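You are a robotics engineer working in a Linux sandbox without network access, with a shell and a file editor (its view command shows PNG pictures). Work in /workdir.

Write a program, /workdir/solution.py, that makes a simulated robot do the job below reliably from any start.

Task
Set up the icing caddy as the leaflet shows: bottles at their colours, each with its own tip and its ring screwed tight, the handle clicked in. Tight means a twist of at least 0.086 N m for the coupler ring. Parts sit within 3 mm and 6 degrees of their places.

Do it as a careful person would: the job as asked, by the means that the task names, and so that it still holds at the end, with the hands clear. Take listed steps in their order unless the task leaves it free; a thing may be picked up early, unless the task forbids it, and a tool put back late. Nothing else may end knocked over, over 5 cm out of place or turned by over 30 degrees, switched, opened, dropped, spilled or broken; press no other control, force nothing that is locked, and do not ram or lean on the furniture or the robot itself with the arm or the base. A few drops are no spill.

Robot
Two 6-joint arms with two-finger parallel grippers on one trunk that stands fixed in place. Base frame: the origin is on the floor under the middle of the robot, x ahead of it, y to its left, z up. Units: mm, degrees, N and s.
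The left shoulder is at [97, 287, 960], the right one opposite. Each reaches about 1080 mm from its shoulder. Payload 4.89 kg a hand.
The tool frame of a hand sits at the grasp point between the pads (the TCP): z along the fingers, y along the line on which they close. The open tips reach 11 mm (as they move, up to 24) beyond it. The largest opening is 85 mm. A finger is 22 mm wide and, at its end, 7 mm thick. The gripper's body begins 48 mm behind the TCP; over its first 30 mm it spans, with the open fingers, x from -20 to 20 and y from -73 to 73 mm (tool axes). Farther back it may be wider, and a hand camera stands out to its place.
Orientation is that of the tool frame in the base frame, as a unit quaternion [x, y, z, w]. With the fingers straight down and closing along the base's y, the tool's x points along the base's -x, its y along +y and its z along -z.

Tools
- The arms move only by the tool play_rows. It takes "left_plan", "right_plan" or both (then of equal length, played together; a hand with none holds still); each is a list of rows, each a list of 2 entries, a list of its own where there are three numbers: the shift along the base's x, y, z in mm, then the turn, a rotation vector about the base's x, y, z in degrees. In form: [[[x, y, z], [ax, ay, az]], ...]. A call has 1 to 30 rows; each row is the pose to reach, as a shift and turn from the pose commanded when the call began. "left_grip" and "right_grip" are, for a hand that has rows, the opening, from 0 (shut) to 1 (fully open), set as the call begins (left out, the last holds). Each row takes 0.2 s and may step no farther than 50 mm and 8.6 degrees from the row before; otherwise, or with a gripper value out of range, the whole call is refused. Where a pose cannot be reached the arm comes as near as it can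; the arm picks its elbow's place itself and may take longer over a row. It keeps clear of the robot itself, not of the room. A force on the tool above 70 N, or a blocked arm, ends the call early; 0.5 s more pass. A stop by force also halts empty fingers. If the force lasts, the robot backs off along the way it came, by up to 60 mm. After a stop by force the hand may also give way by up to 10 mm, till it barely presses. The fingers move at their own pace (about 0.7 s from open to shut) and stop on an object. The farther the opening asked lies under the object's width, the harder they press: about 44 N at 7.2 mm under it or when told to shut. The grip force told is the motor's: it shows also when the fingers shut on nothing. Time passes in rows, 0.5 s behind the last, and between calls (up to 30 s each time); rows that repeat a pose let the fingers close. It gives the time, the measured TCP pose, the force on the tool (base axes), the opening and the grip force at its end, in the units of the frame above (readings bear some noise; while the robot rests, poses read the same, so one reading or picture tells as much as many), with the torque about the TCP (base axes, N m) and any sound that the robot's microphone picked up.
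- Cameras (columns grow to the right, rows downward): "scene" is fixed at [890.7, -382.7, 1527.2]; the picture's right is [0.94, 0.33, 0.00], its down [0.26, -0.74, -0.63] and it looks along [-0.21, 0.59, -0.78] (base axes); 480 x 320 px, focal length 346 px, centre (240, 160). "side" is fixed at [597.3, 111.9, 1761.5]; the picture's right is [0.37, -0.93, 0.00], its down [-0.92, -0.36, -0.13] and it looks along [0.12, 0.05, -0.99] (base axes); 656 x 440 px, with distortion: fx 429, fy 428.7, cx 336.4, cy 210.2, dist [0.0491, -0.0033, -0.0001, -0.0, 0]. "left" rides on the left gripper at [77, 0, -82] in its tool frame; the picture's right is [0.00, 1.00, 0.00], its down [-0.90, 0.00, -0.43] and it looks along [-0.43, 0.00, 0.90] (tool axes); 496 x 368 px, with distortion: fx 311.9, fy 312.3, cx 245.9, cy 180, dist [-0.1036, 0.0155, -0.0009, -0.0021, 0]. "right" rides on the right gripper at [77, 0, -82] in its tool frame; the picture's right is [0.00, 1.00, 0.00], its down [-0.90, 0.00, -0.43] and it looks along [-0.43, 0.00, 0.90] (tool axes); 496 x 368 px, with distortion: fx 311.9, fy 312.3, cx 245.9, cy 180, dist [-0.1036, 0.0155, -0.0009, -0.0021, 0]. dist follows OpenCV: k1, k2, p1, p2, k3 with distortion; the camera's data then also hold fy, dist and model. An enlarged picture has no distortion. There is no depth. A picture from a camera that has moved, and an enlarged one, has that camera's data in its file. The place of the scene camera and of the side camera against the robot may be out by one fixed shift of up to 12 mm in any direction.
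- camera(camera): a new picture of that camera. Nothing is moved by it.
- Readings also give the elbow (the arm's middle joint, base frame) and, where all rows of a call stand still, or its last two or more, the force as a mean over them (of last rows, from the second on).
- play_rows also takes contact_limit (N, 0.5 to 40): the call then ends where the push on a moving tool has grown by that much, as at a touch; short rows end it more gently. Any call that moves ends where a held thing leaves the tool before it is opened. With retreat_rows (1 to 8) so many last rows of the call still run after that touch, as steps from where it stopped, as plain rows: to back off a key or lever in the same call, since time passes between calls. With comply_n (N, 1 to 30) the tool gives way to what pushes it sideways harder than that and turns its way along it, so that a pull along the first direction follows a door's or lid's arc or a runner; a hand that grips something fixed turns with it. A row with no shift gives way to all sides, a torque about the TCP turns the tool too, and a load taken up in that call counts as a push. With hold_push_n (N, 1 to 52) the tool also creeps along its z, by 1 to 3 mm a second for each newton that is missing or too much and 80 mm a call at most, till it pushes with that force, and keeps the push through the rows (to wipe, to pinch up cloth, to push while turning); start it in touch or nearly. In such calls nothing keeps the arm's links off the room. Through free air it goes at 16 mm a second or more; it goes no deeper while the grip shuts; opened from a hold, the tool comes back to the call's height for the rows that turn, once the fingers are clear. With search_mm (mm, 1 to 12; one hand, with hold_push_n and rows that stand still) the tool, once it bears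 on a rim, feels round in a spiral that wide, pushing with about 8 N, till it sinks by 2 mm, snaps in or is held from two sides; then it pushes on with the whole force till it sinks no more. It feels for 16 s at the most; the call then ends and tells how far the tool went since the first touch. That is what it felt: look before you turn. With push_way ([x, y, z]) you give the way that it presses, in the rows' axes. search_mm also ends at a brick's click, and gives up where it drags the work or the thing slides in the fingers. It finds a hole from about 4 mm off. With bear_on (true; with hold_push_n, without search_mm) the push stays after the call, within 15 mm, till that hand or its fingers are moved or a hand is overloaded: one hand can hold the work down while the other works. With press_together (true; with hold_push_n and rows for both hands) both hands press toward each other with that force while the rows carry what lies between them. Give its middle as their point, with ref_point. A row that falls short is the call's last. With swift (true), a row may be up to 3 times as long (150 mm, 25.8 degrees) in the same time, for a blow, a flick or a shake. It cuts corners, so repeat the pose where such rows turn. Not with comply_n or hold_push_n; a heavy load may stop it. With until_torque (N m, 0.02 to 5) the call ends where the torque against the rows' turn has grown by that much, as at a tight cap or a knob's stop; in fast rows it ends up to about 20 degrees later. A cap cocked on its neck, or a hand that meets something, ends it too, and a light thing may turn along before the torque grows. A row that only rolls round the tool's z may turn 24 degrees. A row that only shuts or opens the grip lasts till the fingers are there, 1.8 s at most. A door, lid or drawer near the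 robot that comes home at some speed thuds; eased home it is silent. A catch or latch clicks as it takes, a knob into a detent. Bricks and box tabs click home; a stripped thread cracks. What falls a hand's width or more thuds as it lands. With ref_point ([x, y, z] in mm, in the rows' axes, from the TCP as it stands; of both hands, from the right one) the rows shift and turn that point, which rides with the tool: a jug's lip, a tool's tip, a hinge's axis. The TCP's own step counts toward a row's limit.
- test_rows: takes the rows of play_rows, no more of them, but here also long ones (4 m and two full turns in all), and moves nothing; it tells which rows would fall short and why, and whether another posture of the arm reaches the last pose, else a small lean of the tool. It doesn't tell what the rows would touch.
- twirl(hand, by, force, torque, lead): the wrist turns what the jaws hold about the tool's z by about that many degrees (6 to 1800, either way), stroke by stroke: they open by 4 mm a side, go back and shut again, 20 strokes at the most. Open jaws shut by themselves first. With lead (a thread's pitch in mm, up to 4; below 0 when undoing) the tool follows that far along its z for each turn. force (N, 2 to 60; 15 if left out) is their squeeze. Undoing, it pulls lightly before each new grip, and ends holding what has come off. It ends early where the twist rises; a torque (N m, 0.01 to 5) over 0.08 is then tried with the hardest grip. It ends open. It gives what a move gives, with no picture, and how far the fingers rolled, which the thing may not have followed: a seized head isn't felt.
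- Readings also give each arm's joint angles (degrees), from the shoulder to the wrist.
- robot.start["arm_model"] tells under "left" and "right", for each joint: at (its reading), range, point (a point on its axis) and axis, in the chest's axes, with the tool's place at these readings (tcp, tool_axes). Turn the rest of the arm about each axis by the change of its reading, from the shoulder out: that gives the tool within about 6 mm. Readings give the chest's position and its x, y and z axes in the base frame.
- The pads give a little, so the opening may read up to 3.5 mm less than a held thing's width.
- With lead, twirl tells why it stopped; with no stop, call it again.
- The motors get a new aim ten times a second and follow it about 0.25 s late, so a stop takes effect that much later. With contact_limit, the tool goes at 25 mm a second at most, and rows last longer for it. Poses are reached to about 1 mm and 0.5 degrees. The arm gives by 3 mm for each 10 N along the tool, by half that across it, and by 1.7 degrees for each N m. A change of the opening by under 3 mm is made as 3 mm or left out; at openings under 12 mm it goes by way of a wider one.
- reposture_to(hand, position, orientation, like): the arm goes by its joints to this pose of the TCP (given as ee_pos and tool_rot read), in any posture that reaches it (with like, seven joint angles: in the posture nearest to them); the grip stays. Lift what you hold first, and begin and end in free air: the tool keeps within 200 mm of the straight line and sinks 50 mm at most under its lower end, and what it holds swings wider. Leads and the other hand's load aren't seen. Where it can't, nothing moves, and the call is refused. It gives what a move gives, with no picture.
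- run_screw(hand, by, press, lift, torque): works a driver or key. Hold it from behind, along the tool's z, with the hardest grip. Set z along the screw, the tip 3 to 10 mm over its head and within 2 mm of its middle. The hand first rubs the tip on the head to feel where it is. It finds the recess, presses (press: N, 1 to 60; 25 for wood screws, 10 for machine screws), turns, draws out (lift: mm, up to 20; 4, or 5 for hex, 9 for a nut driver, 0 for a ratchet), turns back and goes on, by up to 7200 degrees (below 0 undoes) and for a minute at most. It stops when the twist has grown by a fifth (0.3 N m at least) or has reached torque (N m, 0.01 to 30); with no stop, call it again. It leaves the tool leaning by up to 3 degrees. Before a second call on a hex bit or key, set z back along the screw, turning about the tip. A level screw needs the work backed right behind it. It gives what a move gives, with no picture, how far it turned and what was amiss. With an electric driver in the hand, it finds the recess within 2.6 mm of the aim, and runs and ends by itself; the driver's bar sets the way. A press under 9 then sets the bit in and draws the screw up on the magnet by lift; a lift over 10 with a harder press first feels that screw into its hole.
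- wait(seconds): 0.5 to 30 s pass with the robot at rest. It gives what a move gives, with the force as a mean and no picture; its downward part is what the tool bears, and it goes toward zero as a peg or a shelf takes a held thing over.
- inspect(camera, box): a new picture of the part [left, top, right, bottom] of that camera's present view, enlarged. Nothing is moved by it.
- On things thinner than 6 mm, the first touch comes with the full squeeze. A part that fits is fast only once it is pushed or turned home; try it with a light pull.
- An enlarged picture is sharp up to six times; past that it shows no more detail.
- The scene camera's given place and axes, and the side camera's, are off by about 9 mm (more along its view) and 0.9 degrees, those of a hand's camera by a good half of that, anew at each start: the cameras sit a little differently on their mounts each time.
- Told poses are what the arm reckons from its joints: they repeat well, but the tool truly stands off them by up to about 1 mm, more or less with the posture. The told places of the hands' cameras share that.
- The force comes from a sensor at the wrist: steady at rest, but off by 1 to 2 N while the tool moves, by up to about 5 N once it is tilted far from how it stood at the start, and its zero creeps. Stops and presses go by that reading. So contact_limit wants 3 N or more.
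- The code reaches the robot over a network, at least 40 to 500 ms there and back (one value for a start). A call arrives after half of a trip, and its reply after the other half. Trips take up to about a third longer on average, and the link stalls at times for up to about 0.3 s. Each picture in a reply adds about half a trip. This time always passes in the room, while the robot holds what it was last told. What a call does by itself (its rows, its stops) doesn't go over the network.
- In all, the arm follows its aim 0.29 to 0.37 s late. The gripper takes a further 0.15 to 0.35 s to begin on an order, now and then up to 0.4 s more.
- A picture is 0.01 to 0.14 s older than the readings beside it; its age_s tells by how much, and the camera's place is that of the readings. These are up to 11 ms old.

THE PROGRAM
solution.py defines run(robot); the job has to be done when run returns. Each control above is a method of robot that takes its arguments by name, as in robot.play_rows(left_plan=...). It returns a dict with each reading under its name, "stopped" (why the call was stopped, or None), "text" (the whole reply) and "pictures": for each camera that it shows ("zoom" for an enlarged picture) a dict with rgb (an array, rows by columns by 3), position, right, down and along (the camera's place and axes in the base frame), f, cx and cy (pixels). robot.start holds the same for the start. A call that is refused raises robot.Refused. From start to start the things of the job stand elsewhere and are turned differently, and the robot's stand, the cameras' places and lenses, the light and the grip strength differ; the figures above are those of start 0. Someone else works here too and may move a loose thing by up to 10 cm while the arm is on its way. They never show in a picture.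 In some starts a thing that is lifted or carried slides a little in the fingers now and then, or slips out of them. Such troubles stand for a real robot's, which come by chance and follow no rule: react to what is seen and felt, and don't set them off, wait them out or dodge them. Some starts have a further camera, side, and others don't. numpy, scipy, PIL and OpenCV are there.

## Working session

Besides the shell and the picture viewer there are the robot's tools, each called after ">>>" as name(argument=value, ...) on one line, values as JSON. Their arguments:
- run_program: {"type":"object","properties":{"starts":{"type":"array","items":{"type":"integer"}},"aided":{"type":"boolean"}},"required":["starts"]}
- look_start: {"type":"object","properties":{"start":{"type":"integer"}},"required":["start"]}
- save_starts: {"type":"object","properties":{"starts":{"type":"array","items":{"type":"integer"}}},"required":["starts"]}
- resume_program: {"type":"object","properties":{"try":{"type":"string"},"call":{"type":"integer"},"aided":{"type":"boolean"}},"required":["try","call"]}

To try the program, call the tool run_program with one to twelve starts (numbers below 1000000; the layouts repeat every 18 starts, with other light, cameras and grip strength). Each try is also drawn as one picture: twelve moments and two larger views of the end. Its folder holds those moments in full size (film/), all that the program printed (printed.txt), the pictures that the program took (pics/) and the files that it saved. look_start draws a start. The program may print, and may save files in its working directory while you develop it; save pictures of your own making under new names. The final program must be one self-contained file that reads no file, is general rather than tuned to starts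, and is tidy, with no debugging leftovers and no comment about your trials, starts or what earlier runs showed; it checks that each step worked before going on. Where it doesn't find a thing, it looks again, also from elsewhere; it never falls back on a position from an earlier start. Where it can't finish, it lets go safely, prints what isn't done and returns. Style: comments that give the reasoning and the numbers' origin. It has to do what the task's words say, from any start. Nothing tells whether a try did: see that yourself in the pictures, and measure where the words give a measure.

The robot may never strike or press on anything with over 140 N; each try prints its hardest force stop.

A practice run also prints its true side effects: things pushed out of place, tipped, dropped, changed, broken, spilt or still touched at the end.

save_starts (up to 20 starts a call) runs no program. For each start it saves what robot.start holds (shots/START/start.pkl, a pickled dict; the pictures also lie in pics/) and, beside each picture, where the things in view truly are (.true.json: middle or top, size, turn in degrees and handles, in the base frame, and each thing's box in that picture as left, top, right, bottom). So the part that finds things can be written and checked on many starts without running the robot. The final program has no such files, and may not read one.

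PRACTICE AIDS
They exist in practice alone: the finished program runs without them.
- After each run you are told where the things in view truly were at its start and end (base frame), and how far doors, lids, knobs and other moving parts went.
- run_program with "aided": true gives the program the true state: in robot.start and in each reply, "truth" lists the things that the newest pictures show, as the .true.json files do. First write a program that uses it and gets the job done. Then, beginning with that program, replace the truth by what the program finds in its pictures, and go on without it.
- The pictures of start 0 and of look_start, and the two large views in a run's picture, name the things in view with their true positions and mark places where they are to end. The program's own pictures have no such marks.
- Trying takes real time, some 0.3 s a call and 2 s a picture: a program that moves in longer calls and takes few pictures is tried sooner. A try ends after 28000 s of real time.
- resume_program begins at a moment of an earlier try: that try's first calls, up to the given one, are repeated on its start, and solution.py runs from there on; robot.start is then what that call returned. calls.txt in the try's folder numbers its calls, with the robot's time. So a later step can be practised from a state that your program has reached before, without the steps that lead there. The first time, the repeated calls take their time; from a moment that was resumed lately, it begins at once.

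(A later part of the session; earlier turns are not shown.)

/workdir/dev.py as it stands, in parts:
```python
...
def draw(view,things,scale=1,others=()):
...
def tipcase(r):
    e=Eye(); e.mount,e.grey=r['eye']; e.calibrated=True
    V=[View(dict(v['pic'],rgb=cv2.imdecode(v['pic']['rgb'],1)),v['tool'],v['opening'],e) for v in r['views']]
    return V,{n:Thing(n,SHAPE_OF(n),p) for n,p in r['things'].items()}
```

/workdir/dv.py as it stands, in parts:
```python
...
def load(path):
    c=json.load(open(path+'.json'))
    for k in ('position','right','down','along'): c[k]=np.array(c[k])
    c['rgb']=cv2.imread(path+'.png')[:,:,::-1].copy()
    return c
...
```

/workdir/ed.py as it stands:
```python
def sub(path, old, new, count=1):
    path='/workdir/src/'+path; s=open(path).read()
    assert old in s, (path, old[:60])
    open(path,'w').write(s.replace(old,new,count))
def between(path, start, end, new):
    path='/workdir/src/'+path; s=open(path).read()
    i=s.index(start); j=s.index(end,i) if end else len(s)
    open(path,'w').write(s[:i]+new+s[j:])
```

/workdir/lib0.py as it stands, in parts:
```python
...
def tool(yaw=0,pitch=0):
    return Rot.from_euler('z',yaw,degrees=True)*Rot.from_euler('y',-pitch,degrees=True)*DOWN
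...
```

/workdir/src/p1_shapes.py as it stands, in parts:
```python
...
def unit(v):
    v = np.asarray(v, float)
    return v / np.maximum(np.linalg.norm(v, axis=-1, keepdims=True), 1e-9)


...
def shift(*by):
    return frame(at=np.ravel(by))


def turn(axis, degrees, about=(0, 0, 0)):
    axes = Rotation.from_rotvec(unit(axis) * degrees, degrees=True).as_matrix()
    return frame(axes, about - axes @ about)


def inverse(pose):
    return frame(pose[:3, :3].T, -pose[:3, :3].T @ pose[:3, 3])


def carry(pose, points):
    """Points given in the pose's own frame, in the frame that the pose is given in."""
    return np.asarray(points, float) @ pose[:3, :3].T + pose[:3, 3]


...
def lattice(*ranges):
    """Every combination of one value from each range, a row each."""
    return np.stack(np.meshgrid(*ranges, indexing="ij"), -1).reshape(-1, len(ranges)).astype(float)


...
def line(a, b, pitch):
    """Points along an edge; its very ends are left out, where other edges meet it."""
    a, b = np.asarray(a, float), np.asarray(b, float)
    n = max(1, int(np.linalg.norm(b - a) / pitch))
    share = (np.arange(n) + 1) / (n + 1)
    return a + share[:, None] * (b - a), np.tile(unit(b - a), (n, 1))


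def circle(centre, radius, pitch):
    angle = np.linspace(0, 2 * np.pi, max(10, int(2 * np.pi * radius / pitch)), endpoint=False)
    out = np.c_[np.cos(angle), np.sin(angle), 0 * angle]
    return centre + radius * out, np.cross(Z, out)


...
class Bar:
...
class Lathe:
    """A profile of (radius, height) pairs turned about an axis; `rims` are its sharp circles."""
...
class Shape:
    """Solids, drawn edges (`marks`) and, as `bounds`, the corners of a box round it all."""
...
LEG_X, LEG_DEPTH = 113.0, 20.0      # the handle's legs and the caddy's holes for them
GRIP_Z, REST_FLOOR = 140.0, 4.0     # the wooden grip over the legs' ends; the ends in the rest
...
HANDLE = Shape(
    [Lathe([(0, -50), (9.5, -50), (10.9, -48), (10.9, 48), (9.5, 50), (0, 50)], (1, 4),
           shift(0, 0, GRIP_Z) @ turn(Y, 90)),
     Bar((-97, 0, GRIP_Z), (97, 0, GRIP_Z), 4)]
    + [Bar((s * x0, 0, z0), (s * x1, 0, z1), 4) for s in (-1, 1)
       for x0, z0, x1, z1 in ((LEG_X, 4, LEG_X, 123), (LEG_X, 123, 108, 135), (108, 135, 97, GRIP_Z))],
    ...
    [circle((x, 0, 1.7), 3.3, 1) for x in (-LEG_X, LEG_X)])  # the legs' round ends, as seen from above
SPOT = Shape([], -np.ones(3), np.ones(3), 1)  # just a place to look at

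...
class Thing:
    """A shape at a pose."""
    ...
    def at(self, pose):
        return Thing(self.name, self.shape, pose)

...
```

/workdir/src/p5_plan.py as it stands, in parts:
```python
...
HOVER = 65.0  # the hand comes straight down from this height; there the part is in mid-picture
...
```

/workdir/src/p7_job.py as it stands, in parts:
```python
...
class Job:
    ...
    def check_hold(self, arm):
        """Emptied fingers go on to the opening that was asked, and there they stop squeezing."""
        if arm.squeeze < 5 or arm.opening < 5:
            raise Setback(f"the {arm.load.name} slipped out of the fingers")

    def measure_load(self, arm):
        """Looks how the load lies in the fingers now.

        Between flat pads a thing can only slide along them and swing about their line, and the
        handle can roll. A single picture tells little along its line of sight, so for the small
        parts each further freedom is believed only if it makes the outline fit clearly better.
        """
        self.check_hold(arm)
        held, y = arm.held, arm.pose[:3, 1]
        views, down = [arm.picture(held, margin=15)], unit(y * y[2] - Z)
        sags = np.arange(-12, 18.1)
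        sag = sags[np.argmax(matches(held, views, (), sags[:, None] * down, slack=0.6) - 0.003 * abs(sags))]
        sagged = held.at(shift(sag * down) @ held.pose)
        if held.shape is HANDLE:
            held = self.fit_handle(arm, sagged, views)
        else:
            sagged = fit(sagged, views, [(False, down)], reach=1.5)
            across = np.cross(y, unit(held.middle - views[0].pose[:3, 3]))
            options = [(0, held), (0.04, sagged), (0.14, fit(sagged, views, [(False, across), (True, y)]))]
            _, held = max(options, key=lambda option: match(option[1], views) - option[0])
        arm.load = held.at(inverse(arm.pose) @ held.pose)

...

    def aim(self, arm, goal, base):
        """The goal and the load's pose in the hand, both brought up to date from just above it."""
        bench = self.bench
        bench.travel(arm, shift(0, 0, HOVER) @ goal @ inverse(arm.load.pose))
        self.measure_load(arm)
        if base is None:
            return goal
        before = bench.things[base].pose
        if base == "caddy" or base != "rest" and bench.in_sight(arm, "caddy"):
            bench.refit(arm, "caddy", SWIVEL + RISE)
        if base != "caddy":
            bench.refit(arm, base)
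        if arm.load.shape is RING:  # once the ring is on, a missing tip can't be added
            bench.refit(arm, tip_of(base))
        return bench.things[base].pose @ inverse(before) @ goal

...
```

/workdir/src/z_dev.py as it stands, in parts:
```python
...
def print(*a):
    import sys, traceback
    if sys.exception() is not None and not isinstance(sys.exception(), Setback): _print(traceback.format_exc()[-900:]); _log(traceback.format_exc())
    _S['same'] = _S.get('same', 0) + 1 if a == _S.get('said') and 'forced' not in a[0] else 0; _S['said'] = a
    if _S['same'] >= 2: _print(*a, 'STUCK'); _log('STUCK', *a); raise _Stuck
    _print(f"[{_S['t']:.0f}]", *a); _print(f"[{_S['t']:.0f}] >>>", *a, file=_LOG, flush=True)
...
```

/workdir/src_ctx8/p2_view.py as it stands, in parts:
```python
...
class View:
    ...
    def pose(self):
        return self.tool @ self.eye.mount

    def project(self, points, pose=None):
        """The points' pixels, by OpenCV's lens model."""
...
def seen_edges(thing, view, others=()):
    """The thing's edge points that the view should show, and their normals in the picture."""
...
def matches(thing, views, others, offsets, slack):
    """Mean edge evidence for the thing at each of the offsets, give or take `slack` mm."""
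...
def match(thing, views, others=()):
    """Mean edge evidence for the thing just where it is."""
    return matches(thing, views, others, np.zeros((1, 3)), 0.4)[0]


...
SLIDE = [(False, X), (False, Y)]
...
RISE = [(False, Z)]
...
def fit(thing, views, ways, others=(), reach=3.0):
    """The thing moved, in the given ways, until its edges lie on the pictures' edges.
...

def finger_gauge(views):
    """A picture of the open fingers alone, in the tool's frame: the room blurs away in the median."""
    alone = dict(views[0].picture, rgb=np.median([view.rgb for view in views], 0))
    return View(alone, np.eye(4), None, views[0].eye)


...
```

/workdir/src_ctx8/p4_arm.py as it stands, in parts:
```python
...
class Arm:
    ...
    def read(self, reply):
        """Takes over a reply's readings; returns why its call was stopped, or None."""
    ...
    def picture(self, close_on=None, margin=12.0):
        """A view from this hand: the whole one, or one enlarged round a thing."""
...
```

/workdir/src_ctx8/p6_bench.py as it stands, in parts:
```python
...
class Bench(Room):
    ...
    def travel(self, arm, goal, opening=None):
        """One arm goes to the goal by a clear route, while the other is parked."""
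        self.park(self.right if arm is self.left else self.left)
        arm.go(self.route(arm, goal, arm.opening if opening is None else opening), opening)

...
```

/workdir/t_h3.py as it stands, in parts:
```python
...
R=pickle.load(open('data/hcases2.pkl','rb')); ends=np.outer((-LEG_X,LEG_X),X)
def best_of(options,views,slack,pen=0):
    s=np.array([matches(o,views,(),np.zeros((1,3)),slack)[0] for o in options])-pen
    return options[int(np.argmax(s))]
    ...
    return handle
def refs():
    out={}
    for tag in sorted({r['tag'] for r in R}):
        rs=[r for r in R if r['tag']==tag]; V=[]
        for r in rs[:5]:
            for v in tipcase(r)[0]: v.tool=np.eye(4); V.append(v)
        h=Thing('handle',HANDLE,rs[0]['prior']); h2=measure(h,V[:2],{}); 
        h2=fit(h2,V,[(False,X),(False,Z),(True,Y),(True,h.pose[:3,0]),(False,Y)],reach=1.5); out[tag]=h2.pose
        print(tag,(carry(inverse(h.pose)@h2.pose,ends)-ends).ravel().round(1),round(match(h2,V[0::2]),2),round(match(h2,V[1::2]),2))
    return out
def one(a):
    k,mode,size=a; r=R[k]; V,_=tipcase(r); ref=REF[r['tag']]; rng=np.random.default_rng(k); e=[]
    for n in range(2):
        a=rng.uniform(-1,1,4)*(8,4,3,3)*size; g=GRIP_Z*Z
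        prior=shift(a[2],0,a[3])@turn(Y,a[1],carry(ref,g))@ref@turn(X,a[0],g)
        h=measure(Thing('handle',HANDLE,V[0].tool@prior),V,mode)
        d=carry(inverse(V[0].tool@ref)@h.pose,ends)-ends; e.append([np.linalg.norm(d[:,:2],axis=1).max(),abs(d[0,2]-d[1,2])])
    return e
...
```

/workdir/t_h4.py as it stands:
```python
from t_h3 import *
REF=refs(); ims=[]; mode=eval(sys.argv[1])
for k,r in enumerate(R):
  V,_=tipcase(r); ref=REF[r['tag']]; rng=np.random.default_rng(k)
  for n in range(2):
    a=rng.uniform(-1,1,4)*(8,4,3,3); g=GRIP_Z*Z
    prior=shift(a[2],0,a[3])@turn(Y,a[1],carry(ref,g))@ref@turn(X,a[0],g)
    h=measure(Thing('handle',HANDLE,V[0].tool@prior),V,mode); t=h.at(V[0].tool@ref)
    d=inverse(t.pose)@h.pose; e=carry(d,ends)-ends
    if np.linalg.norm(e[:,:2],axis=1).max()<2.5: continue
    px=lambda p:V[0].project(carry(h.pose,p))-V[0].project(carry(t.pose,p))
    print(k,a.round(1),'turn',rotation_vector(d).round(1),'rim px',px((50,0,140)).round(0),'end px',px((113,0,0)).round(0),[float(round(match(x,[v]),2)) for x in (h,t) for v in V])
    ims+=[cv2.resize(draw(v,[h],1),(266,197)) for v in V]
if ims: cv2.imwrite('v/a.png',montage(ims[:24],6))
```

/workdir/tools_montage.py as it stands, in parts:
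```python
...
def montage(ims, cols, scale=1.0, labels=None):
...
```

View /workdir/v/a.png

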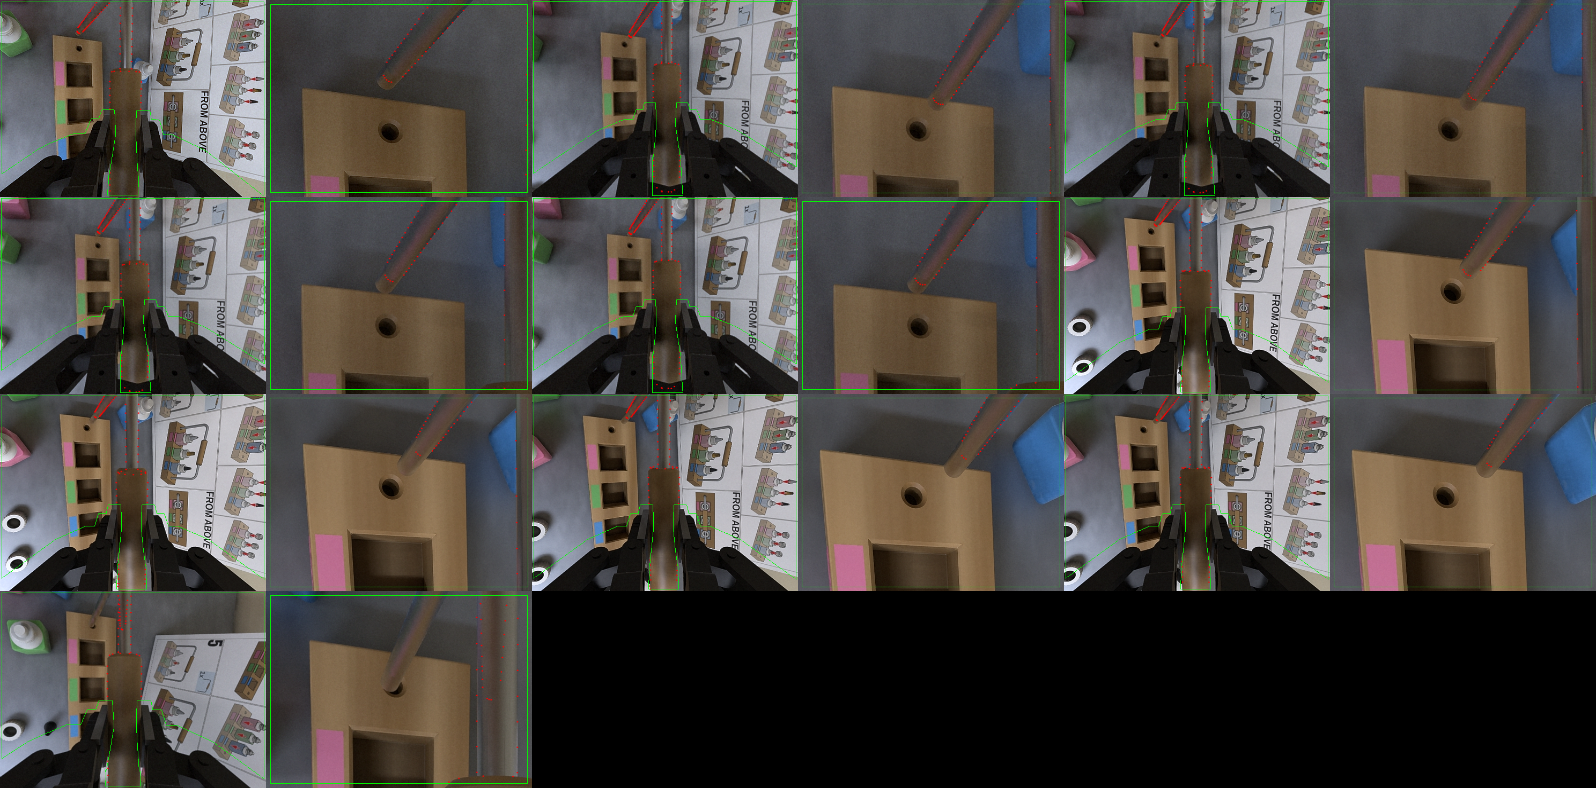

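```bash
cd /workdir && python - <<'EOF'
s=open('t_h3.py').read()
i=s.index('def best_of'); j=s.index('def refs')
s=s[:i]+'''def mk(rimr=10.2,rimx=49.5,p=1.5):
    rims=[(carry(shift(x,0,GRIP_Z)@turn(Y,90),q),t@turn(Y,90)[:3,:3].T) for x in (-rimx,rimx) for q,t in [circle(0*Z,rimr,p)]]
    return Shape([],(-118,-11,0),(118,11,151),p,rims+[circle((x,0,1.7),3.3,1) for x in (-LEG_X,LEG_X)])
ENDS=mk(9.5,50)
def score(h,views,offs,slack,w):
    return matches(h,views,(),offs,slack)+w*matches(Thing('e',ENDS,h.pose),views,[h],offs,slack)
def measure(handle,views,mode):
    x,y,z=views[0].tool[:3,:3].T; whole,close=views[0::2],views[1::2]; w=mode.get('w',1)
    side=np.sign(handle.pose[:3,0]@x)
    for rnd in range(mode.get('rounds',1)):
        slides=lattice(np.arange(-12,12.1,.5),np.arange(-9,9.1,1.5))
        offs=slides@np.array([x,z])
        k=np.argmax(score(handle,whole[:1],offs,0.4,w)-mode.get('ps',0.003)*np.linalg.norm(offs,axis=1))
        handle=handle.at(shift(offs[k])@handle.pose)
        along,rim=handle.pose[:3,0],carry(handle.pose,(50*side,0,GRIP_Z))
        turns=lattice(np.arange(-10,10.1,.5),np.arange(-6,6.1,.5))
        options=[handle.at(turn(y,s,rim)@turn(along,r,rim)@handle.pose) for r,s in turns]
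        s=[score(o,close,np.zeros((1,3)),mode.get('slack',.7),w)[0] for o in options]-abs(turns)@mode.get('pen',(0.004,0.006))
        handle=options[np.argmax(s)]
        if mode.get('final',1): handle=fit(handle,views,[(False,x),(False,z),(True,y),(True,handle.pose[:3,0]),(False,y)],reach=mode.get('reach',1.5))
    return handle
'''+s[j:]
s=s.replace("V,_=tipcase(r); ref=REF[r['tag']]; rng","V=pics(k,mode.get('n',1)); ref=REF[r['tag']]; rng")
s=s.replace("def one(a):","""def pics(k,n):
    V=[v for i in range(n) for v in tipcase(R[k//5*5+(k+i)%5])[0]]
    for v in V: v.tool=np.eye(4)
    return V
def one(a):""")
open('t_h3.py','w').write(s)
EOF
OMP_NUM_THREADS=1 timeout 575 python t_h3.py "[{},{'w':2},{'n':2},{'reach':0.9}]" | tail -8
```

```text
032_start210 [ 0.4 -1.3  0.6  0.4 -1.6  1. ] 0.53 0.53
032_start413 [ 1.1 -1.2  0.1  1.1 -1.8  1.4] 0.49 0.58
032_start416 [ 0.2 -1.8  0.   0.2 -1.8  0.2] 0.55 0.5
032_start78 [0.1 1.2 1.  0.1 1.5 0.3] 0.48 0.49
{} lateral med/90/max [ 0.6   7.76 13.62] n>2.5: 8 / 40 dz [ 0.43  6.51 11.45] 57s
{'w': 2} lateral med/90/max [ 0.6   7.76 13.62] n>2.5: 8 / 40 dz [ 0.43  6.51 11.45] 54s
{'n': 2} lateral med/90/max [ 0.15 10.06 16.85] n>2.5: 11 / 40 dz [ 0.11  8.85 15.6 ] 110s
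{'reach': 0.9} lateral med/90/max [ 0.6   7.77 13.45] n>2.5: 9 / 40 dz [ 0.44  6.48 11.38] 56s
```

```bash
cd /workdir && cat > t_h5.py <<'EOF'
from t_h3 import *
REF=refs(); ims=[]
for k in (1,5,13,18):
    r=R[k]; V=pics(k,1); h=Thing('handle',HANDLE,REF[r['tag']]); e=Thing('e',ENDS,h.pose)
    for v,p,sc in ((V[0],(50,0,140),4),(V[1],(113,0,0),4)):
        im=draw(v,[e],sc,[h]); c=(v.project(carry(h.pose,p))*sc).astype(int); x,y=np.clip(c-(200,130),0,None); ims.append(im[y:y+260,x:x+400])
    d=np.arange(-6,6.1,1.)
    print(k,'rim',matches(e,[V[0]],[h],d[:,None]*h.pose[:3,0],.4).round(2))
    print(k,'end',matches(e,[V[1]],[h],2*d[:,None]*h.pose[:3,2],.7).round(2),len(seen_edges(e,V[1],[h])[0]))
cv2.imwrite('v/a.png',montage(ims,4))
EOF
OMP_NUM_THREADS=1 python t_h5.py | tail -8
```

```text
1 rim [0. 0. 0. 0. 0. 0. 0. 0. 0. 0. 0. 0. 0.]
1 end [0. 0. 0. 0. 0. 0. 0. 0. 0. 0. 0. 0. 0.] 0
5 rim [0. 0. 0. 0. 0. 0. 0. 0. 0. 0. 0. 0. 0.]
5 end [0. 0. 0. 0. 0. 0. 0. 0. 0. 0. 0. 0. 0.] 0
13 rim [0. 0. 0. 0. 0. 0. 0. 0. 0. 0. 0. 0. 0.]
13 end [0. 0. 0. 0. 0. 0. 0. 0. 0. 0. 0. 0. 0.] 0
18 rim [0. 0. 0. 0. 0. 0. 0. 0. 0. 0. 0. 0. 0.]
18 end [0. 0. 0. 0. 0. 0. 0. 0. 0. 0. 0. 0. 0.] 0
```

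View /workdir/v/a.png

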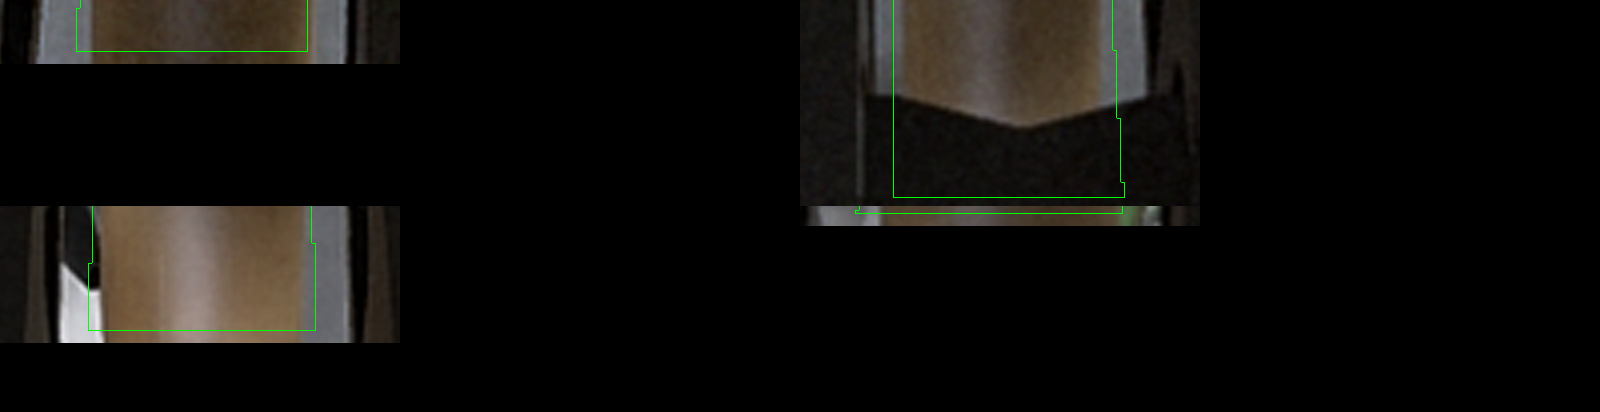

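```bash
cd /workdir && sed -i 's/Shape(\[\],(-118,-11,0),(118,11,151),p,/Shape([],(0,0,0),(0,0,0),p,/' t_h3.py && sed -i 's/(V\[0\],(50,0,140),4),(V\[1\],(113,0,0),4)/(V[0],(50*np.sign(h.pose[0,0]),0,140),4),(V[1],(113*np.sign(h.pose[0,0]),0,0),4)/' t_h5.py && OMP_NUM_THREADS=1 python t_h5.py | tail -8; OMP_NUM_THREADS=1 timeout 500 python t_h3.py "[{},{'w':2},{'n':2}]" | tail -3
```

```text
1 rim [-0.12 -0.13 -0.14 -0.15 -0.17 -0.06  0.33  0.16  0.11  0.03 -0.   -0.02 -0.03]
1 end [ 0.04  0.02  0.02  0.07  0.14  0.2   0.17  0.08 -0.03 -0.04 -0.03 -0.03 -0.04] 7
5 rim [-0.02 -0.11 -0.12 -0.1  -0.04  0.01  0.17  0.11  0.04 -0.04 -0.03 -0.01 -0.  ]
5 end [ 0.05  0.02 -0.02 -0.02 -0.02 -0.01  0.1   0.17  0.17  0.12  0.07  0.03 -0.02] 6
13 rim [-0.2  -0.22 -0.18 -0.15 -0.14  0.07  0.37  0.18  0.03  0.01 -0.05 -0.08 -0.06]
13 end [-0.05 -0.03  0.01  0.01  0.01  0.15  0.19  0.15  0.08  0.05  0.03  0.01 -0.02] 5
18 rim [-0.13 -0.11 -0.11 -0.14 -0.14 -0.07  0.22  0.13  0.21  0.05  0.   -0.01 -0.  ]
18 end [-0.    0.1   0.11  0.06  0.18  0.24  0.29  0.19  0.04 -0.13 -0.14 -0.16 -0.12] 20
{} lateral med/90/max [ 0.21 10.92 16.49] n>2.5: 10 / 40 dz [ 0.18 10.12 20.4 ] 52s
{'w': 2} lateral med/90/max [ 0.28 17.15 26.93] n>2.5: 14 / 40 dz [ 0.3  20.41 22.  ] 50s
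{'n': 2} lateral med/90/max [ 0.14  8.28 16.09] n>2.5: 7 / 40 dz [ 0.12  7.86 14.53] 97s
```

View /workdir/v/a.png

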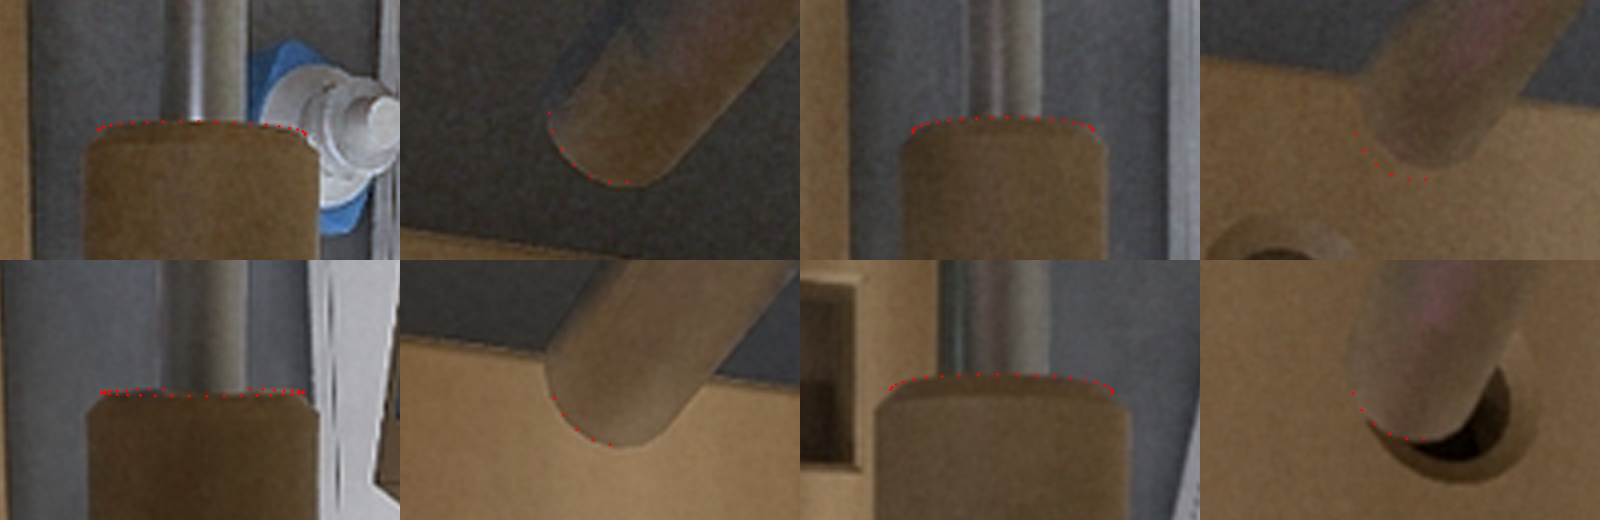

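```bash
cd /workdir && python - <<'EOF'
s=open('t_h3.py').read()
i=s.index('def mk('); j=s.index('def score')
s=s[:i]+'''class Ball:
    def __init__(s,c,r): s.centre,s.radius=np.array(c,float),r
    def distance(s,p): return np.linalg.norm(p-s.centre,axis=-1)-s.radius
    def edges(s,eye,pitch):
        sight=unit(eye-s.centre); u=unit(np.cross(sight,Y)); axes=np.array([u,np.cross(sight,u),sight])
        p,t=circle(0*Z,s.radius,pitch); return [(s.centre+p@axes,t@axes)]
RIMS=[(carry(shift(x,0,GRIP_Z)@turn(Y,90),q),t@turn(Y,90)[:3,:3].T) for x in (-50,50) for q,t in [circle(0*Z,9.5,1.5)]]
ENDS=Shape([Ball((x,0,4),4) for x in (-LEG_X,LEG_X)],(0,0,0),(0,0,0),1,RIMS)
HANDLE.marks=[]; HANDLE.solids+=[Ball((x,0,4),4) for x in (-LEG_X,LEG_X)]
'''+s[j:]
open('t_h3.py','w').write(s)
EOF
OMP_NUM_THREADS=1 python t_h5.py | grep -v rim; OMP_NUM_THREADS=1 timeout 500 python t_h3.py "[{},{'w':.5},{'slack':.45},{'size':.5},{'n':2}]" | tail -5
```

```text
032_start210 [ 0.3 -1.2  0.6  0.3 -1.4  0.8] 0.53 0.52
032_start413 [ 0.8 -1.   0.2  0.8 -1.4  1.1] 0.49 0.58
032_start416 [ 2.9 -4.4 -1.3  2.8 -6.8  3. ] 0.54 0.43
032_start78 [-0.1  1.3  1.1 -0.1  1.7  0.1] 0.48 0.49
1 end [0.02 0.01 0.03 0.12 0.23 0.29 0.26 0.15 0.06 0.05 0.06 0.09 0.08] 15
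5 end [ 0.04 -0.   -0.03 -0.    0.02  0.08  0.2   0.24  0.22  0.17  0.13  0.07  0.04] 15
13 end [-0.   -0.01 -0.04 -0.04 -0.01  0.02  0.   -0.02 -0.04  0.    0.03  0.13  0.25] 15
18 end [-0.01  0.07  0.1   0.08  0.2   0.26  0.32  0.25  0.09 -0.04 -0.06 -0.07 -0.04] 29
{} lateral med/90/max [ 2.41 16.89 34.12] n>2.5: 20 / 40 dz [ 2.2  18.67 28.58] 57s
{'w': 0.5} lateral med/90/max [ 0.48  9.6  10.83] n>2.5: 14 / 40 dz [ 0.28  8.14 10.27] 58s
{'slack': 0.45} lateral med/90/max [ 2.41 18.34 33.13] n>2.5: 20 / 40 dz [ 2.07 19.01 27.07] 59s
{'size': 0.5} lateral med/90/max [ 0.51 11.48 27.19] n>2.5: 18 / 40 dz [ 0.52 10.93 22.92] 59s
{'n': 2} lateral med/90/max [ 0.23  5.78 10.84] n>2.5: 12 / 40 dz [ 0.22  4.39 10.19] 113s
```

```bash
cd /workdir && python - <<'EOF'
s=open('t_h3.py').read()
i=s.index('RIMS=['); j=s.index('def measure')
s=s[:i]+'''RIMS=Shape([],(0,0,0),(0,0,0),1.5,[(carry(shift(x,0,GRIP_Z)@turn(Y,90),q),t@turn(Y,90)[:3,:3].T) for x in (-50,50) for q,t in [circle(0*Z,9.5,1.5)]])
FOOT=Shape([Bar((x,0,3),(x,0,21),4) for x in (-LEG_X,LEG_X)],(0,0,0),(0,0,0),1)
def score(h,views,offs,slack,w):
    return matches(h,views,(),offs,slack)+matches(Thing('e',RIMS,h.pose),views,[h],offs,slack)
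def score2(h,views,slack,w):
    here,beyond=matches(Thing('e',FOOT,h.pose),views,(),np.outer((0,-20),h.pose[:3,2]),slack)
    return matches(h,views,(),np.zeros((1,3)),slack)[0]+w*(here-max(beyond,0))
'''+s[j:]
s=s.replace("score(o,close,np.zeros((1,3)),mode.get('slack',.7),w)[0]","score2(o,close,mode.get('slack',.7),w)")
open('t_h3.py','w').write(s)
EOF
OMP_NUM_THREADS=1 timeout 575 python t_h3.py "[{},{'w':.5},{'w':2},{'slack':.45},{'reach':2.5},{'size':.5}]"
```

```text
032_start210 [ 0.4 -1.3  0.6  0.4 -1.6  1. ] 0.53 0.53
032_start413 [ 1.1 -1.2  0.1  1.  -1.8  1.4] 0.49 0.58
032_start416 [ 0.2 -1.8  0.   0.2 -1.9  0.2] 0.55 0.5
032_start78 [0.1 1.2 0.9 0.1 1.5 0.2] 0.48 0.49
{} lateral med/90/max [0.24 3.91 7.65] n>2.5: 7 / 40 dz [0.27 2.9  6.13] 42s
{'w': 0.5} lateral med/90/max [ 0.22  2.99 28.61] n>2.5: 6 / 40 dz [ 0.23  2.04 26.93] 43s
{'w': 2} lateral med/90/max [0.24 3.91 7.65] n>2.5: 7 / 40 dz [0.27 2.9  6.13] 44s
{'slack': 0.45} lateral med/90/max [ 0.21  2.8  28.61] n>2.5: 6 / 40 dz [ 0.2   2.18 26.93] 44s
{'reach': 2.5} lateral med/90/max [0.23 3.21 7.7 ] n>2.5: 6 / 40 dz [0.23 2.76 6.2 ] 44s
{'size': 0.5} lateral med/90/max [0.2  3.81 7.66] n>2.5: 7 / 40 dz [0.18 2.83 6.14] 44s
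```

```bash
cd /workdir && sed -i "s/V,_=tipcase(r); ref=REF/V=pics(k,1); ref=REF/; s/px=lambda p:V\[0\].project(carry(h.pose,p))-V\[0\].project(carry(t.pose,p))/sg=np.array([np.sign(ref[0,0]),1,1]); px=lambda p:V[0].project(carry(h.pose,p*sg))-V[0].project(carry(t.pose,p*sg))/; s/ims+=\[cv2.resize(draw(v,\[h\],1),(266,197)) for v in V\]/c=(V[1].project(carry(t.pose,(113,0,10)*sg))*2).astype(int); x,y=np.clip(c-(150,130),0,None); ims+=[draw(V[1],[q],2)[y:y+260,x:x+266] for q in (h,t)]/" t_h4.py && OMP_NUM_THREADS=1 python t_h4.py "{'reach':2.5}" | tail -n +5
```

```text
4 [ 1.7 -1.   1.8 -2. ] turn [0.6 0.7 0.5] rim px [-0. -0.] end px [ 2. -2.] [0.42, 0.36, 0.43, 0.36]
6 [ 0.6 -1.3 -0.8 -0.8] turn [0.5 0.7 0.3] rim px [ 0. -0.] end px [ 2. -2.] [0.43, 0.35, 0.45, 0.38]
10 [ 7.3 -2.3  2.  -2.1] turn [0.9 0.5 0.2] rim px [-0. -0.] end px [ 3. -2.] [0.45, 0.38, 0.45, 0.36]
10 [ 0.2 -2.9  1.1  2.1] turn [0.9 0.5 0.2] rim px [-0. -0.] end px [ 3. -2.] [0.45, 0.38, 0.45, 0.36]
13 [-6.8  3.6  0.7 -3. ] turn [1.9 1.6 0.7] rim px [ 0. -1.] end px [ 5. -6.] [0.48, 0.25, 0.47, 0.29]
15 [ 1.1 -2.8  1.3 -0.9] turn [0.6 1.1 0.5] rim px [ 0. -1.] end px [ 2. -4.] [0.42, 0.36, 0.43, 0.37]
```

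View /workdir/v/a.png

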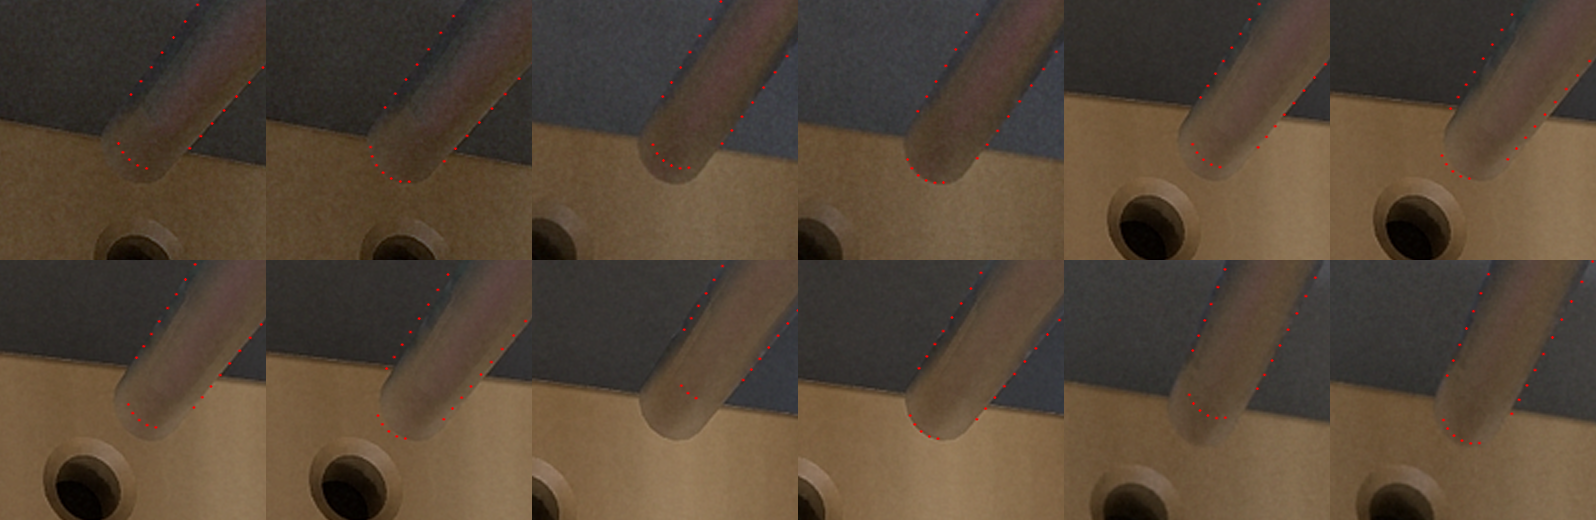

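```bash
cd /workdir && python - <<'EOF'
from ed import *
between('p7_job.py','    def measure_load(self, arm):','    def aim(self, arm, goal, base):','''    def measure_load(self, arm):
        """Looks how the load lies in the fingers now.

        A degree of the handle's roll takes its legs' ends 2.4 mm aside, so the one in sight is enlarged.
        """
        self.check_hold(arm)
        held = arm.held
        view = arm.picture(held, margin=15)
        if held.shape is HANDLE:
            end = max(carry(held.pose, np.outer((-LEG_X, LEG_X), X)), key=arm.pose[:3, 0].dot)
            held = fit_held_handle(held, view, arm.picture(Thing("end", SPOT, shift(end)), margin=40))
        else:
            held = fit_held_part(held, view)
        arm.load = held.at(inverse(arm.pose) @ held.pose)

''')
sub('p7_job.py','''        bench = self.bench
        bench.travel(arm, shift(0, 0, HOVER) @ goal @ inverse(arm.load.pose))
''','''        bench = self.bench
        # From 70 mm higher, the handle's leg is seen against plain bench, clear of the wooden edges.
        height = HOVER + 70 * (arm.load.shape is HANDLE)
        bench.travel(arm, shift(0, 0, height) @ goal @ inverse(arm.load.pose))
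''')
sub('p2_view.py','''def finger_gauge(views):''','''def fit_held_part(held, view):
    """Between flat pads a part can only slide along them and swing about their line.

    A single picture tells little along its line of sight, so each further freedom is believed only
    if it makes the outline fit clearly better.
    """
    y, views, sags = view.tool[:3, 1], [view], np.arange(-12, 18.1)
    down, across = unit(y * y[2] - Z), np.cross(y, unit(held.middle - view.pose[:3, 3]))
    sag = sags[np.argmax(matches(held, views, (), sags[:, None] * down, slack=0.6) - 0.003 * abs(sags))]
    sagged = fit(held.at(shift(sag * down) @ held.pose), views, [(False, down)], reach=1.5)
    options = [(0, held), (0.04, sagged), (0.14, fit(sagged, views, [(False, across), (True, y)]))]
    return max(options, key=lambda option: match(option[1], views) - option[0])[1]


def fit_held_handle(handle, whole, close):
    """The handle can also roll. Its grip tells the slide; the `close` view of a leg, the roll and swing.

    Long edges don't tell where they end, so the grip's rim has a vote of its own, and a leg is taken
    to end where its flanks are seen up to there but not beyond.
    """
    x, y, z = whole.tool[:3, :3].T
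    slides = lattice(np.arange(-12, 12.1, 0.5), np.arange(-9, 15.1, 1.5)) @ np.array([x, z])
    scores = sum(matches(Thing("part", shape, handle.pose), [whole], [handle], slides, slack=0.4)
                 for shape in (HANDLE, GRIP_RIMS)) - 0.003 * np.linalg.norm(slides, axis=1)
    pose = shift(slides[scores.argmax()]) @ handle.pose
    along, rim = pose[:3, 0], carry(pose, (50 * np.sign(pose[:3, 0] @ x), 0, GRIP_Z))

    def rating(pose):
        last, beyond = matches(Thing("feet", FEET, pose), [close], (), np.outer((0, -20), pose[:3, 2]), 0.6)
        return matches(handle.at(pose), [close], (), np.zeros((1, 3)), 0.6)[0] + last - max(beyond, 0)

    turns = lattice(np.arange(-10, 10.1, 0.5), np.arange(-6, 6.1, 0.5))
    poses = [turn(y, swing, rim) @ turn(along, roll, rim) @ pose for roll, swing in turns]
    pose = poses[np.argmax([rating(pose) for pose in poses] - abs(turns) @ (0.004, 0.006))]
    return fit(handle.at(pose), [whole, close], SLIDE + RISE + [(True, y), (True, pose[:3, 0])], reach=2)


def finger_gauge(views):''')
sub('p1_shapes.py','''SPOT = Shape(''','''GRIP_RIMS = Shape([Lathe([(0, 49), (9.5, 49), (9.5, 50), (0, 50)], (2,), shift(0, 0, GRIP_Z) @ turn(Y, angle))
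                   for angle in (-90, 90)], (-50, -10, 130), (50, 10, 150), 1)
FEET = Shape([Bar((x, 0, 3), (x, 0, 21), 4) for x in (-LEG_X, LEG_X)], (-118, -4, 0), (118, 4, 25), 1)
SPOT = Shape(''')
EOF
./build.sh "{'only':1}"; awk 'length>110' src/p*.py
```

```text
2246 solution.py
```

>>> run_program(starts=[78,416,210,83,77], aided=true)

```text
start 78: the program ran to its end; ended at 235 s after 94 calls; force stops 0; side effects: ib handle is still touched; picture: runs/033_start78/film.png
truly, at the start (base frame, mm): pink icing bottle middle [708.0, 430.0, 785.0], turned 87.0 degrees; silver icing tip middle [856.0, 25.0, 767.0], turned -90.0 degrees; green icing bottle middle [743.0, 333.0, 785.0], turned -173.0 degrees; gold icing tip middle [800.0, -60.0, 757.0], turned 78.0 degrees; blue icing bottle middle [785.0, 439.0, 785.0], turned -25.0 degrees; black icing tip middle [759.0, 173.0, 757.0], turned 85.0 degrees; coupler ring middle [701.0, 177.0, 748.0], turned -42.0 degrees; coupler ring middle [712.0, 41.0, 748.0], turned -125.0 degrees; coupler ring middle [742.0, -55.0, 748.0], turned 136.0 degrees; caddy handle middle [799.0, 532.0, 819.0], turned -2.0 degrees; glass storage jar middle [419.0, 711.0, 1030.0], turned 9.0 degrees; golden syrup bottle middle [278.0, 683.0, 1031.0], turned -1.0 degrees; nozzle stand middle [856.0, 25.0, 751.0], turned -90.0 degrees
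truly, at the end (base frame, mm): pink icing bottle middle [708.0, 430.0, 785.0], turned 87.0 degrees; silver icing tip middle [856.0, 25.0, 767.0], turned -90.0 degrees; green icing bottle middle [743.0, 333.0, 785.0], turned -173.0 degrees; gold icing tip middle [800.0, -60.0, 757.0], turned 78.0 degrees; blue icing bottle middle [785.0, 439.0, 785.0], turned -25.0 degrees; black icing tip middle [759.0, 173.0, 757.0], turned 85.0 degrees; coupler ring middle [701.0, 177.0, 748.0], turned -42.0 degrees; coupler ring middle [712.0, 41.0, 748.0], turned -125.0 degrees; coupler ring middle [742.0, -55.0, 748.0], turned 136.0 degrees; caddy handle middle [836.0, 250.0, 866.0], turned -90.0 degrees; icing caddy middle [836.0, 250.0, 760.0], turned -90.0 degrees; leaflet middle [1033.0, 142.0, 873.0], turned -101.0 degrees; nozzle stand middle [856.0, 25.0, 751.0], turned -90.0 degrees; handle rest middle [799.0, 532.0, 757.0], turned -92.0 degrees

start 416: the program ran to its end; ended at 221 s after 88 calls; force stops 0; side effects: ib handle is still touched; picture: runs/033_start416/film.png
truly, at the start (base frame, mm): pink icing bottle middle [766.0, 373.0, 785.0], turned -60.0 degrees; silver icing tip middle [728.0, 66.0, 757.0], turned -107.0 degrees; green icing bottle middle [788.0, 476.0, 785.0], turned -70.0 degrees; gold icing tip middle [982.0, -26.0, 748.0], turned 51.0 degrees; blue icing bottle middle [982.0, 451.0, 785.0], turned -63.0 degrees; black icing tip middle [945.0, 100.0, 767.0], turned 155.0 degrees; coupler ring middle [758.0, 248.0, 748.0], turned 155.0 degrees; coupler ring middle [754.0, 170.0, 748.0], turned 175.0 degrees; coupler ring middle [793.0, 3.0, 748.0], turned -142.0 degrees; caddy handle middle [867.0, 579.0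, 819.0], turned -5.0 degrees; golden syrup bottle middle [328.0, 733.0, 1031.0], turned -1.0 degrees; glass storage jar middle [469.0, 761.0, 1030.0], turned 9.0 degrees; lid middle [469.0, 761.0, 1115.0], turned 9.0 degrees
truly, at the end (base frame, mm): pink icing bottle middle [766.0, 373.0, 785.0], turned -60.0 degrees; silver icing tip middle [728.0, 66.0, 757.0], turned -107.0 degrees; green icing bottle middle [788.0, 476.0, 785.0], turned -70.0 degrees; gold icing tip middle [982.0, -26.0, 748.0], turned 51.0 degrees; blue icing bottle middle [982.0, 451.0, 785.0], turned -63.0 degrees; black icing tip middle [945.0, 100.0, 767.0], turned 155.0 degrees; coupler ring middle [758.0, 248.0, 748.0], turned 155.0 degrees; coupler ring middle [754.0, 170.0, 748.0], turned 175.0 degrees; coupler ring middle [793.0, 3.0, 748.0], turned -142.0 degrees; caddy handle middle [886.0, 301.0, 867.0], turned -90.0 degrees; icing caddy middle [886.0, 300.0, 760.0], turned -90.0 degrees; leaflet middle [1143.0, 350.0, 873.0], turned -87.0 degrees; nozzle stand middle [937.0, 60.0, 751.0], turned -82.0 degrees; handle rest middle [867.0, 579.0, 757.0], turned -95.0 degrees

start 210: the program ran to its end; ended at 220 s after 92 calls; force stops 0; side effects: ib handle is still touched; picture: runs/033_start210/film.png
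truly, at the start (base frame, mm): pink icing bottle middle [732.0, 408.0, 785.0], turned -79.0 degrees; silver icing tip middle [800.0, -28.0, 757.0], turned -102.0 degrees; green icing bottle middle [735.0, 322.0, 785.0], turned -57.0 degrees; gold icing tip middle [791.0, -135.0, 757.0], turned 160.0 degrees; blue icing bottle middle [954.0, 276.0, 785.0], turned -115.0 degrees; black icing tip middle [954.0, 146.0, 767.0], turned 129.0 degrees; coupler ring middle [693.0, 176.0, 748.0], turned 46.0 degrees; coupler ring middle [665.0, -35.0, 748.0], turned -131.0 degrees; coupler ring middle [712.0, -100.0, 748.0], turned 72.0 degrees; caddy handle middle [808.0, 490.0, 819.0], turned -1.0 degrees; glass storage jar middle [419.0, 661.0, 1030.0], turned 9.0 degrees; tape spool middle [808.0, -372.0, 825.0], turned 155.0 degrees; empty core middle [808.0, -372.0, 824.0], turned 108.0 degrees
truly, at the end (base frame, mm): pink icing bottle middle [732.0, 408.0, 785.0], turned -79.0 degrees; silver icing tip middle [800.0, -28.0, 757.0], turned -102.0 degrees; green icing bottle middle [735.0, 322.0, 785.0], turned -57.0 degrees; gold icing tip middle [791.0, -135.0, 757.0], turned 160.0 degrees; blue icing bottle middle [954.0, 276.0, 785.0], turned -115.0 degrees; black icing tip middle [954.0, 146.0, 767.0], turned 129.0 degrees; coupler ring middle [693.0, 176.0, 748.0], turned 46.0 degrees; coupler ring middle [665.0, -35.0, 748.0], turned -131.0 degrees; coupler ring middle [712.0, -100.0, 748.0], turned 72.0 degrees; caddy handle middle [836.0, 201.0, 867.0], turned -90.0 degrees; icing caddy middle [836.0, 200.0, 760.0], turned -90.0 degrees; nozzle stand middle [945.0, 80.0, 751.0], turned -89.0 degrees; leaflet middle [1108.0, 283.0, 873.0], turned -93.0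 degrees; handle rest middle [808.0, 490.0, 757.0], turned -91.0 degrees

start 83: the program ran to its end; ended at 231 s after 90 calls; force stops 0; side effects: ib handle is still touched; picture: runs/033_start83/film.png
truly, at the start (base frame, mm): pink icing bottle middle [818.0, 386.0, 785.0], turned -115.0 degrees; silver icing tip middle [803.0, 31.0, 757.0], turned -57.0 degrees; green icing bottle middle [671.0, 237.0, 785.0], turned -162.0 degrees; gold icing tip middle [920.0, -5.0, 757.0], turned 27.0 degrees; blue icing bottle middle [930.0, 282.0, 785.0], turned -127.0 degrees; black icing tip middle [928.0, 80.0, 757.0], turned -179.0 degrees; coupler ring middle [717.0, 82.0, 748.0], turned 2.0 degrees; coupler ring middle [727.0, -61.0, 748.0], turned -97.0 degrees; coupler ring middle [758.0, -128.0, 748.0], turned -110.0 degrees; caddy handle middle [901.0, 467.0, 819.0], turned -2.0 degrees; lid middle [419.0, 661.0, 1115.0], turned 9.0 degrees; glass storage jar middle [419.0, 661.0, 1030.0], turned 9.0 degrees; icing caddy middle [836.0, 200.0, 760.0], turned -90.0 degrees
truly, at the end (base frame, mm): pink icing bottle middle [818.0, 386.0, 785.0], turned -115.0 degrees; silver icing tip middle [803.0, 31.0, 757.0], turned -57.0 degrees; green icing bottle middle [671.0, 237.0, 785.0], turned -162.0 degrees; gold icing tip middle [920.0, -5.0, 757.0], turned 27.0 degrees; blue icing bottle middle [930.0, 282.0, 785.0], turned -127.0 degrees; black icing tip middle [928.0, 80.0, 757.0], turned -179.0 degrees; coupler ring middle [717.0, 82.0, 748.0], turned 2.0 degrees; coupler ring middle [727.0, -61.0, 748.0], turned -97.0 degrees; coupler ring middle [758.0, -128.0, 748.0], turned -110.0 degrees; caddy handle middle [837.0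, 200.0, 866.0], turned -90.0 degrees; icing caddy middle [836.0, 200.0, 760.0], turned -90.0 degrees; leaflet middle [1094.0, 174.0, 873.0], turned -94.0 degrees; nozzle stand middle [856.0, -25.0, 751.0], turned -90.0 degrees; handle rest middle [901.0, 467.0, 757.0], turned -92.0 degrees

start 77: the program ran to its end; ended at 221 s after 92 calls; force stops 0; side effects: ib handle is still touched; picture: runs/033_start77/film.png
truly, at the start (base frame, mm): pink icing bottle middle [807.0, 484.0, 785.0], turned 42.0 degrees; silver icing tip middle [749.0, 48.0, 757.0], turned -153.0 degrees; green icing bottle middle [684.0, 376.0, 785.0], turned 145.0 degrees; gold icing tip middle [790.0, -43.0, 757.0], turned 152.0 degrees; blue icing bottle middle [894.0, 499.0, 785.0], turned -106.0 degrees; black icing tip middle [783.0, 103.0, 757.0], turned -53.0 degrees; coupler ring middle [741.0, 193.0, 748.0], turned 96.0 degrees; coupler ring middle [661.0, 166.0, 748.0], turned -53.0 degrees; coupler ring middle [736.0, -13.0, 748.0], turned 96.0 degrees; caddy handle middle [834.0, 584.0, 819.0], turned 5.0 degrees; glass storage jar middle [419.0, 761.0, 1030.0], turned 9.0 degrees; tape spool middle [808.0, -272.0, 825.0], turned 155.0 degrees; empty core middle [808.0, -272.0, 824.0], turned 108.0 degrees; wide tape dispenser middle [776.0, -289.0, 797.0], turned -90.0 degrees
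truly, at the end (base frame, mm): pink icing bottle middle [807.0, 484.0, 785.0], turned 42.0 degrees; silver icing tip middle [749.0, 48.0, 757.0], turned -153.0 degrees; green icing bottle middle [684.0, 376.0, 785.0], turned 145.0 degrees; gold icing tip middle [790.0, -43.0, 757.0], turned 152.0 degrees; blue icing bottle middle [894.0, 499.0, 785.0], turned -106.0 degrees; black icing tip middle [783.0, 103.0, 757.0], turned -53.0 degrees; coupler ring middle [741.0, 193.0, 748.0], turned 96.0 degrees; coupler ring middle [661.0, 166.0, 748.0], turned -53.0 degrees; coupler ring middle [736.0, -13.0, 748.0], turned 96.0 degrees; caddy handle middle [836.0, 299.0, 867.0], turned -90.0 degrees; icing caddy middle [836.0, 300.0, 760.0], turned -90.0 degrees; leaflet middle [1023.0, 221.0, 873.0], turned -83.0 degrees; nozzle stand middle [856.0, 75.0, 751.0], turned -90.0 degrees; handle rest middle [834.0, 584.0, 757.0], turned -85.0 degrees
```

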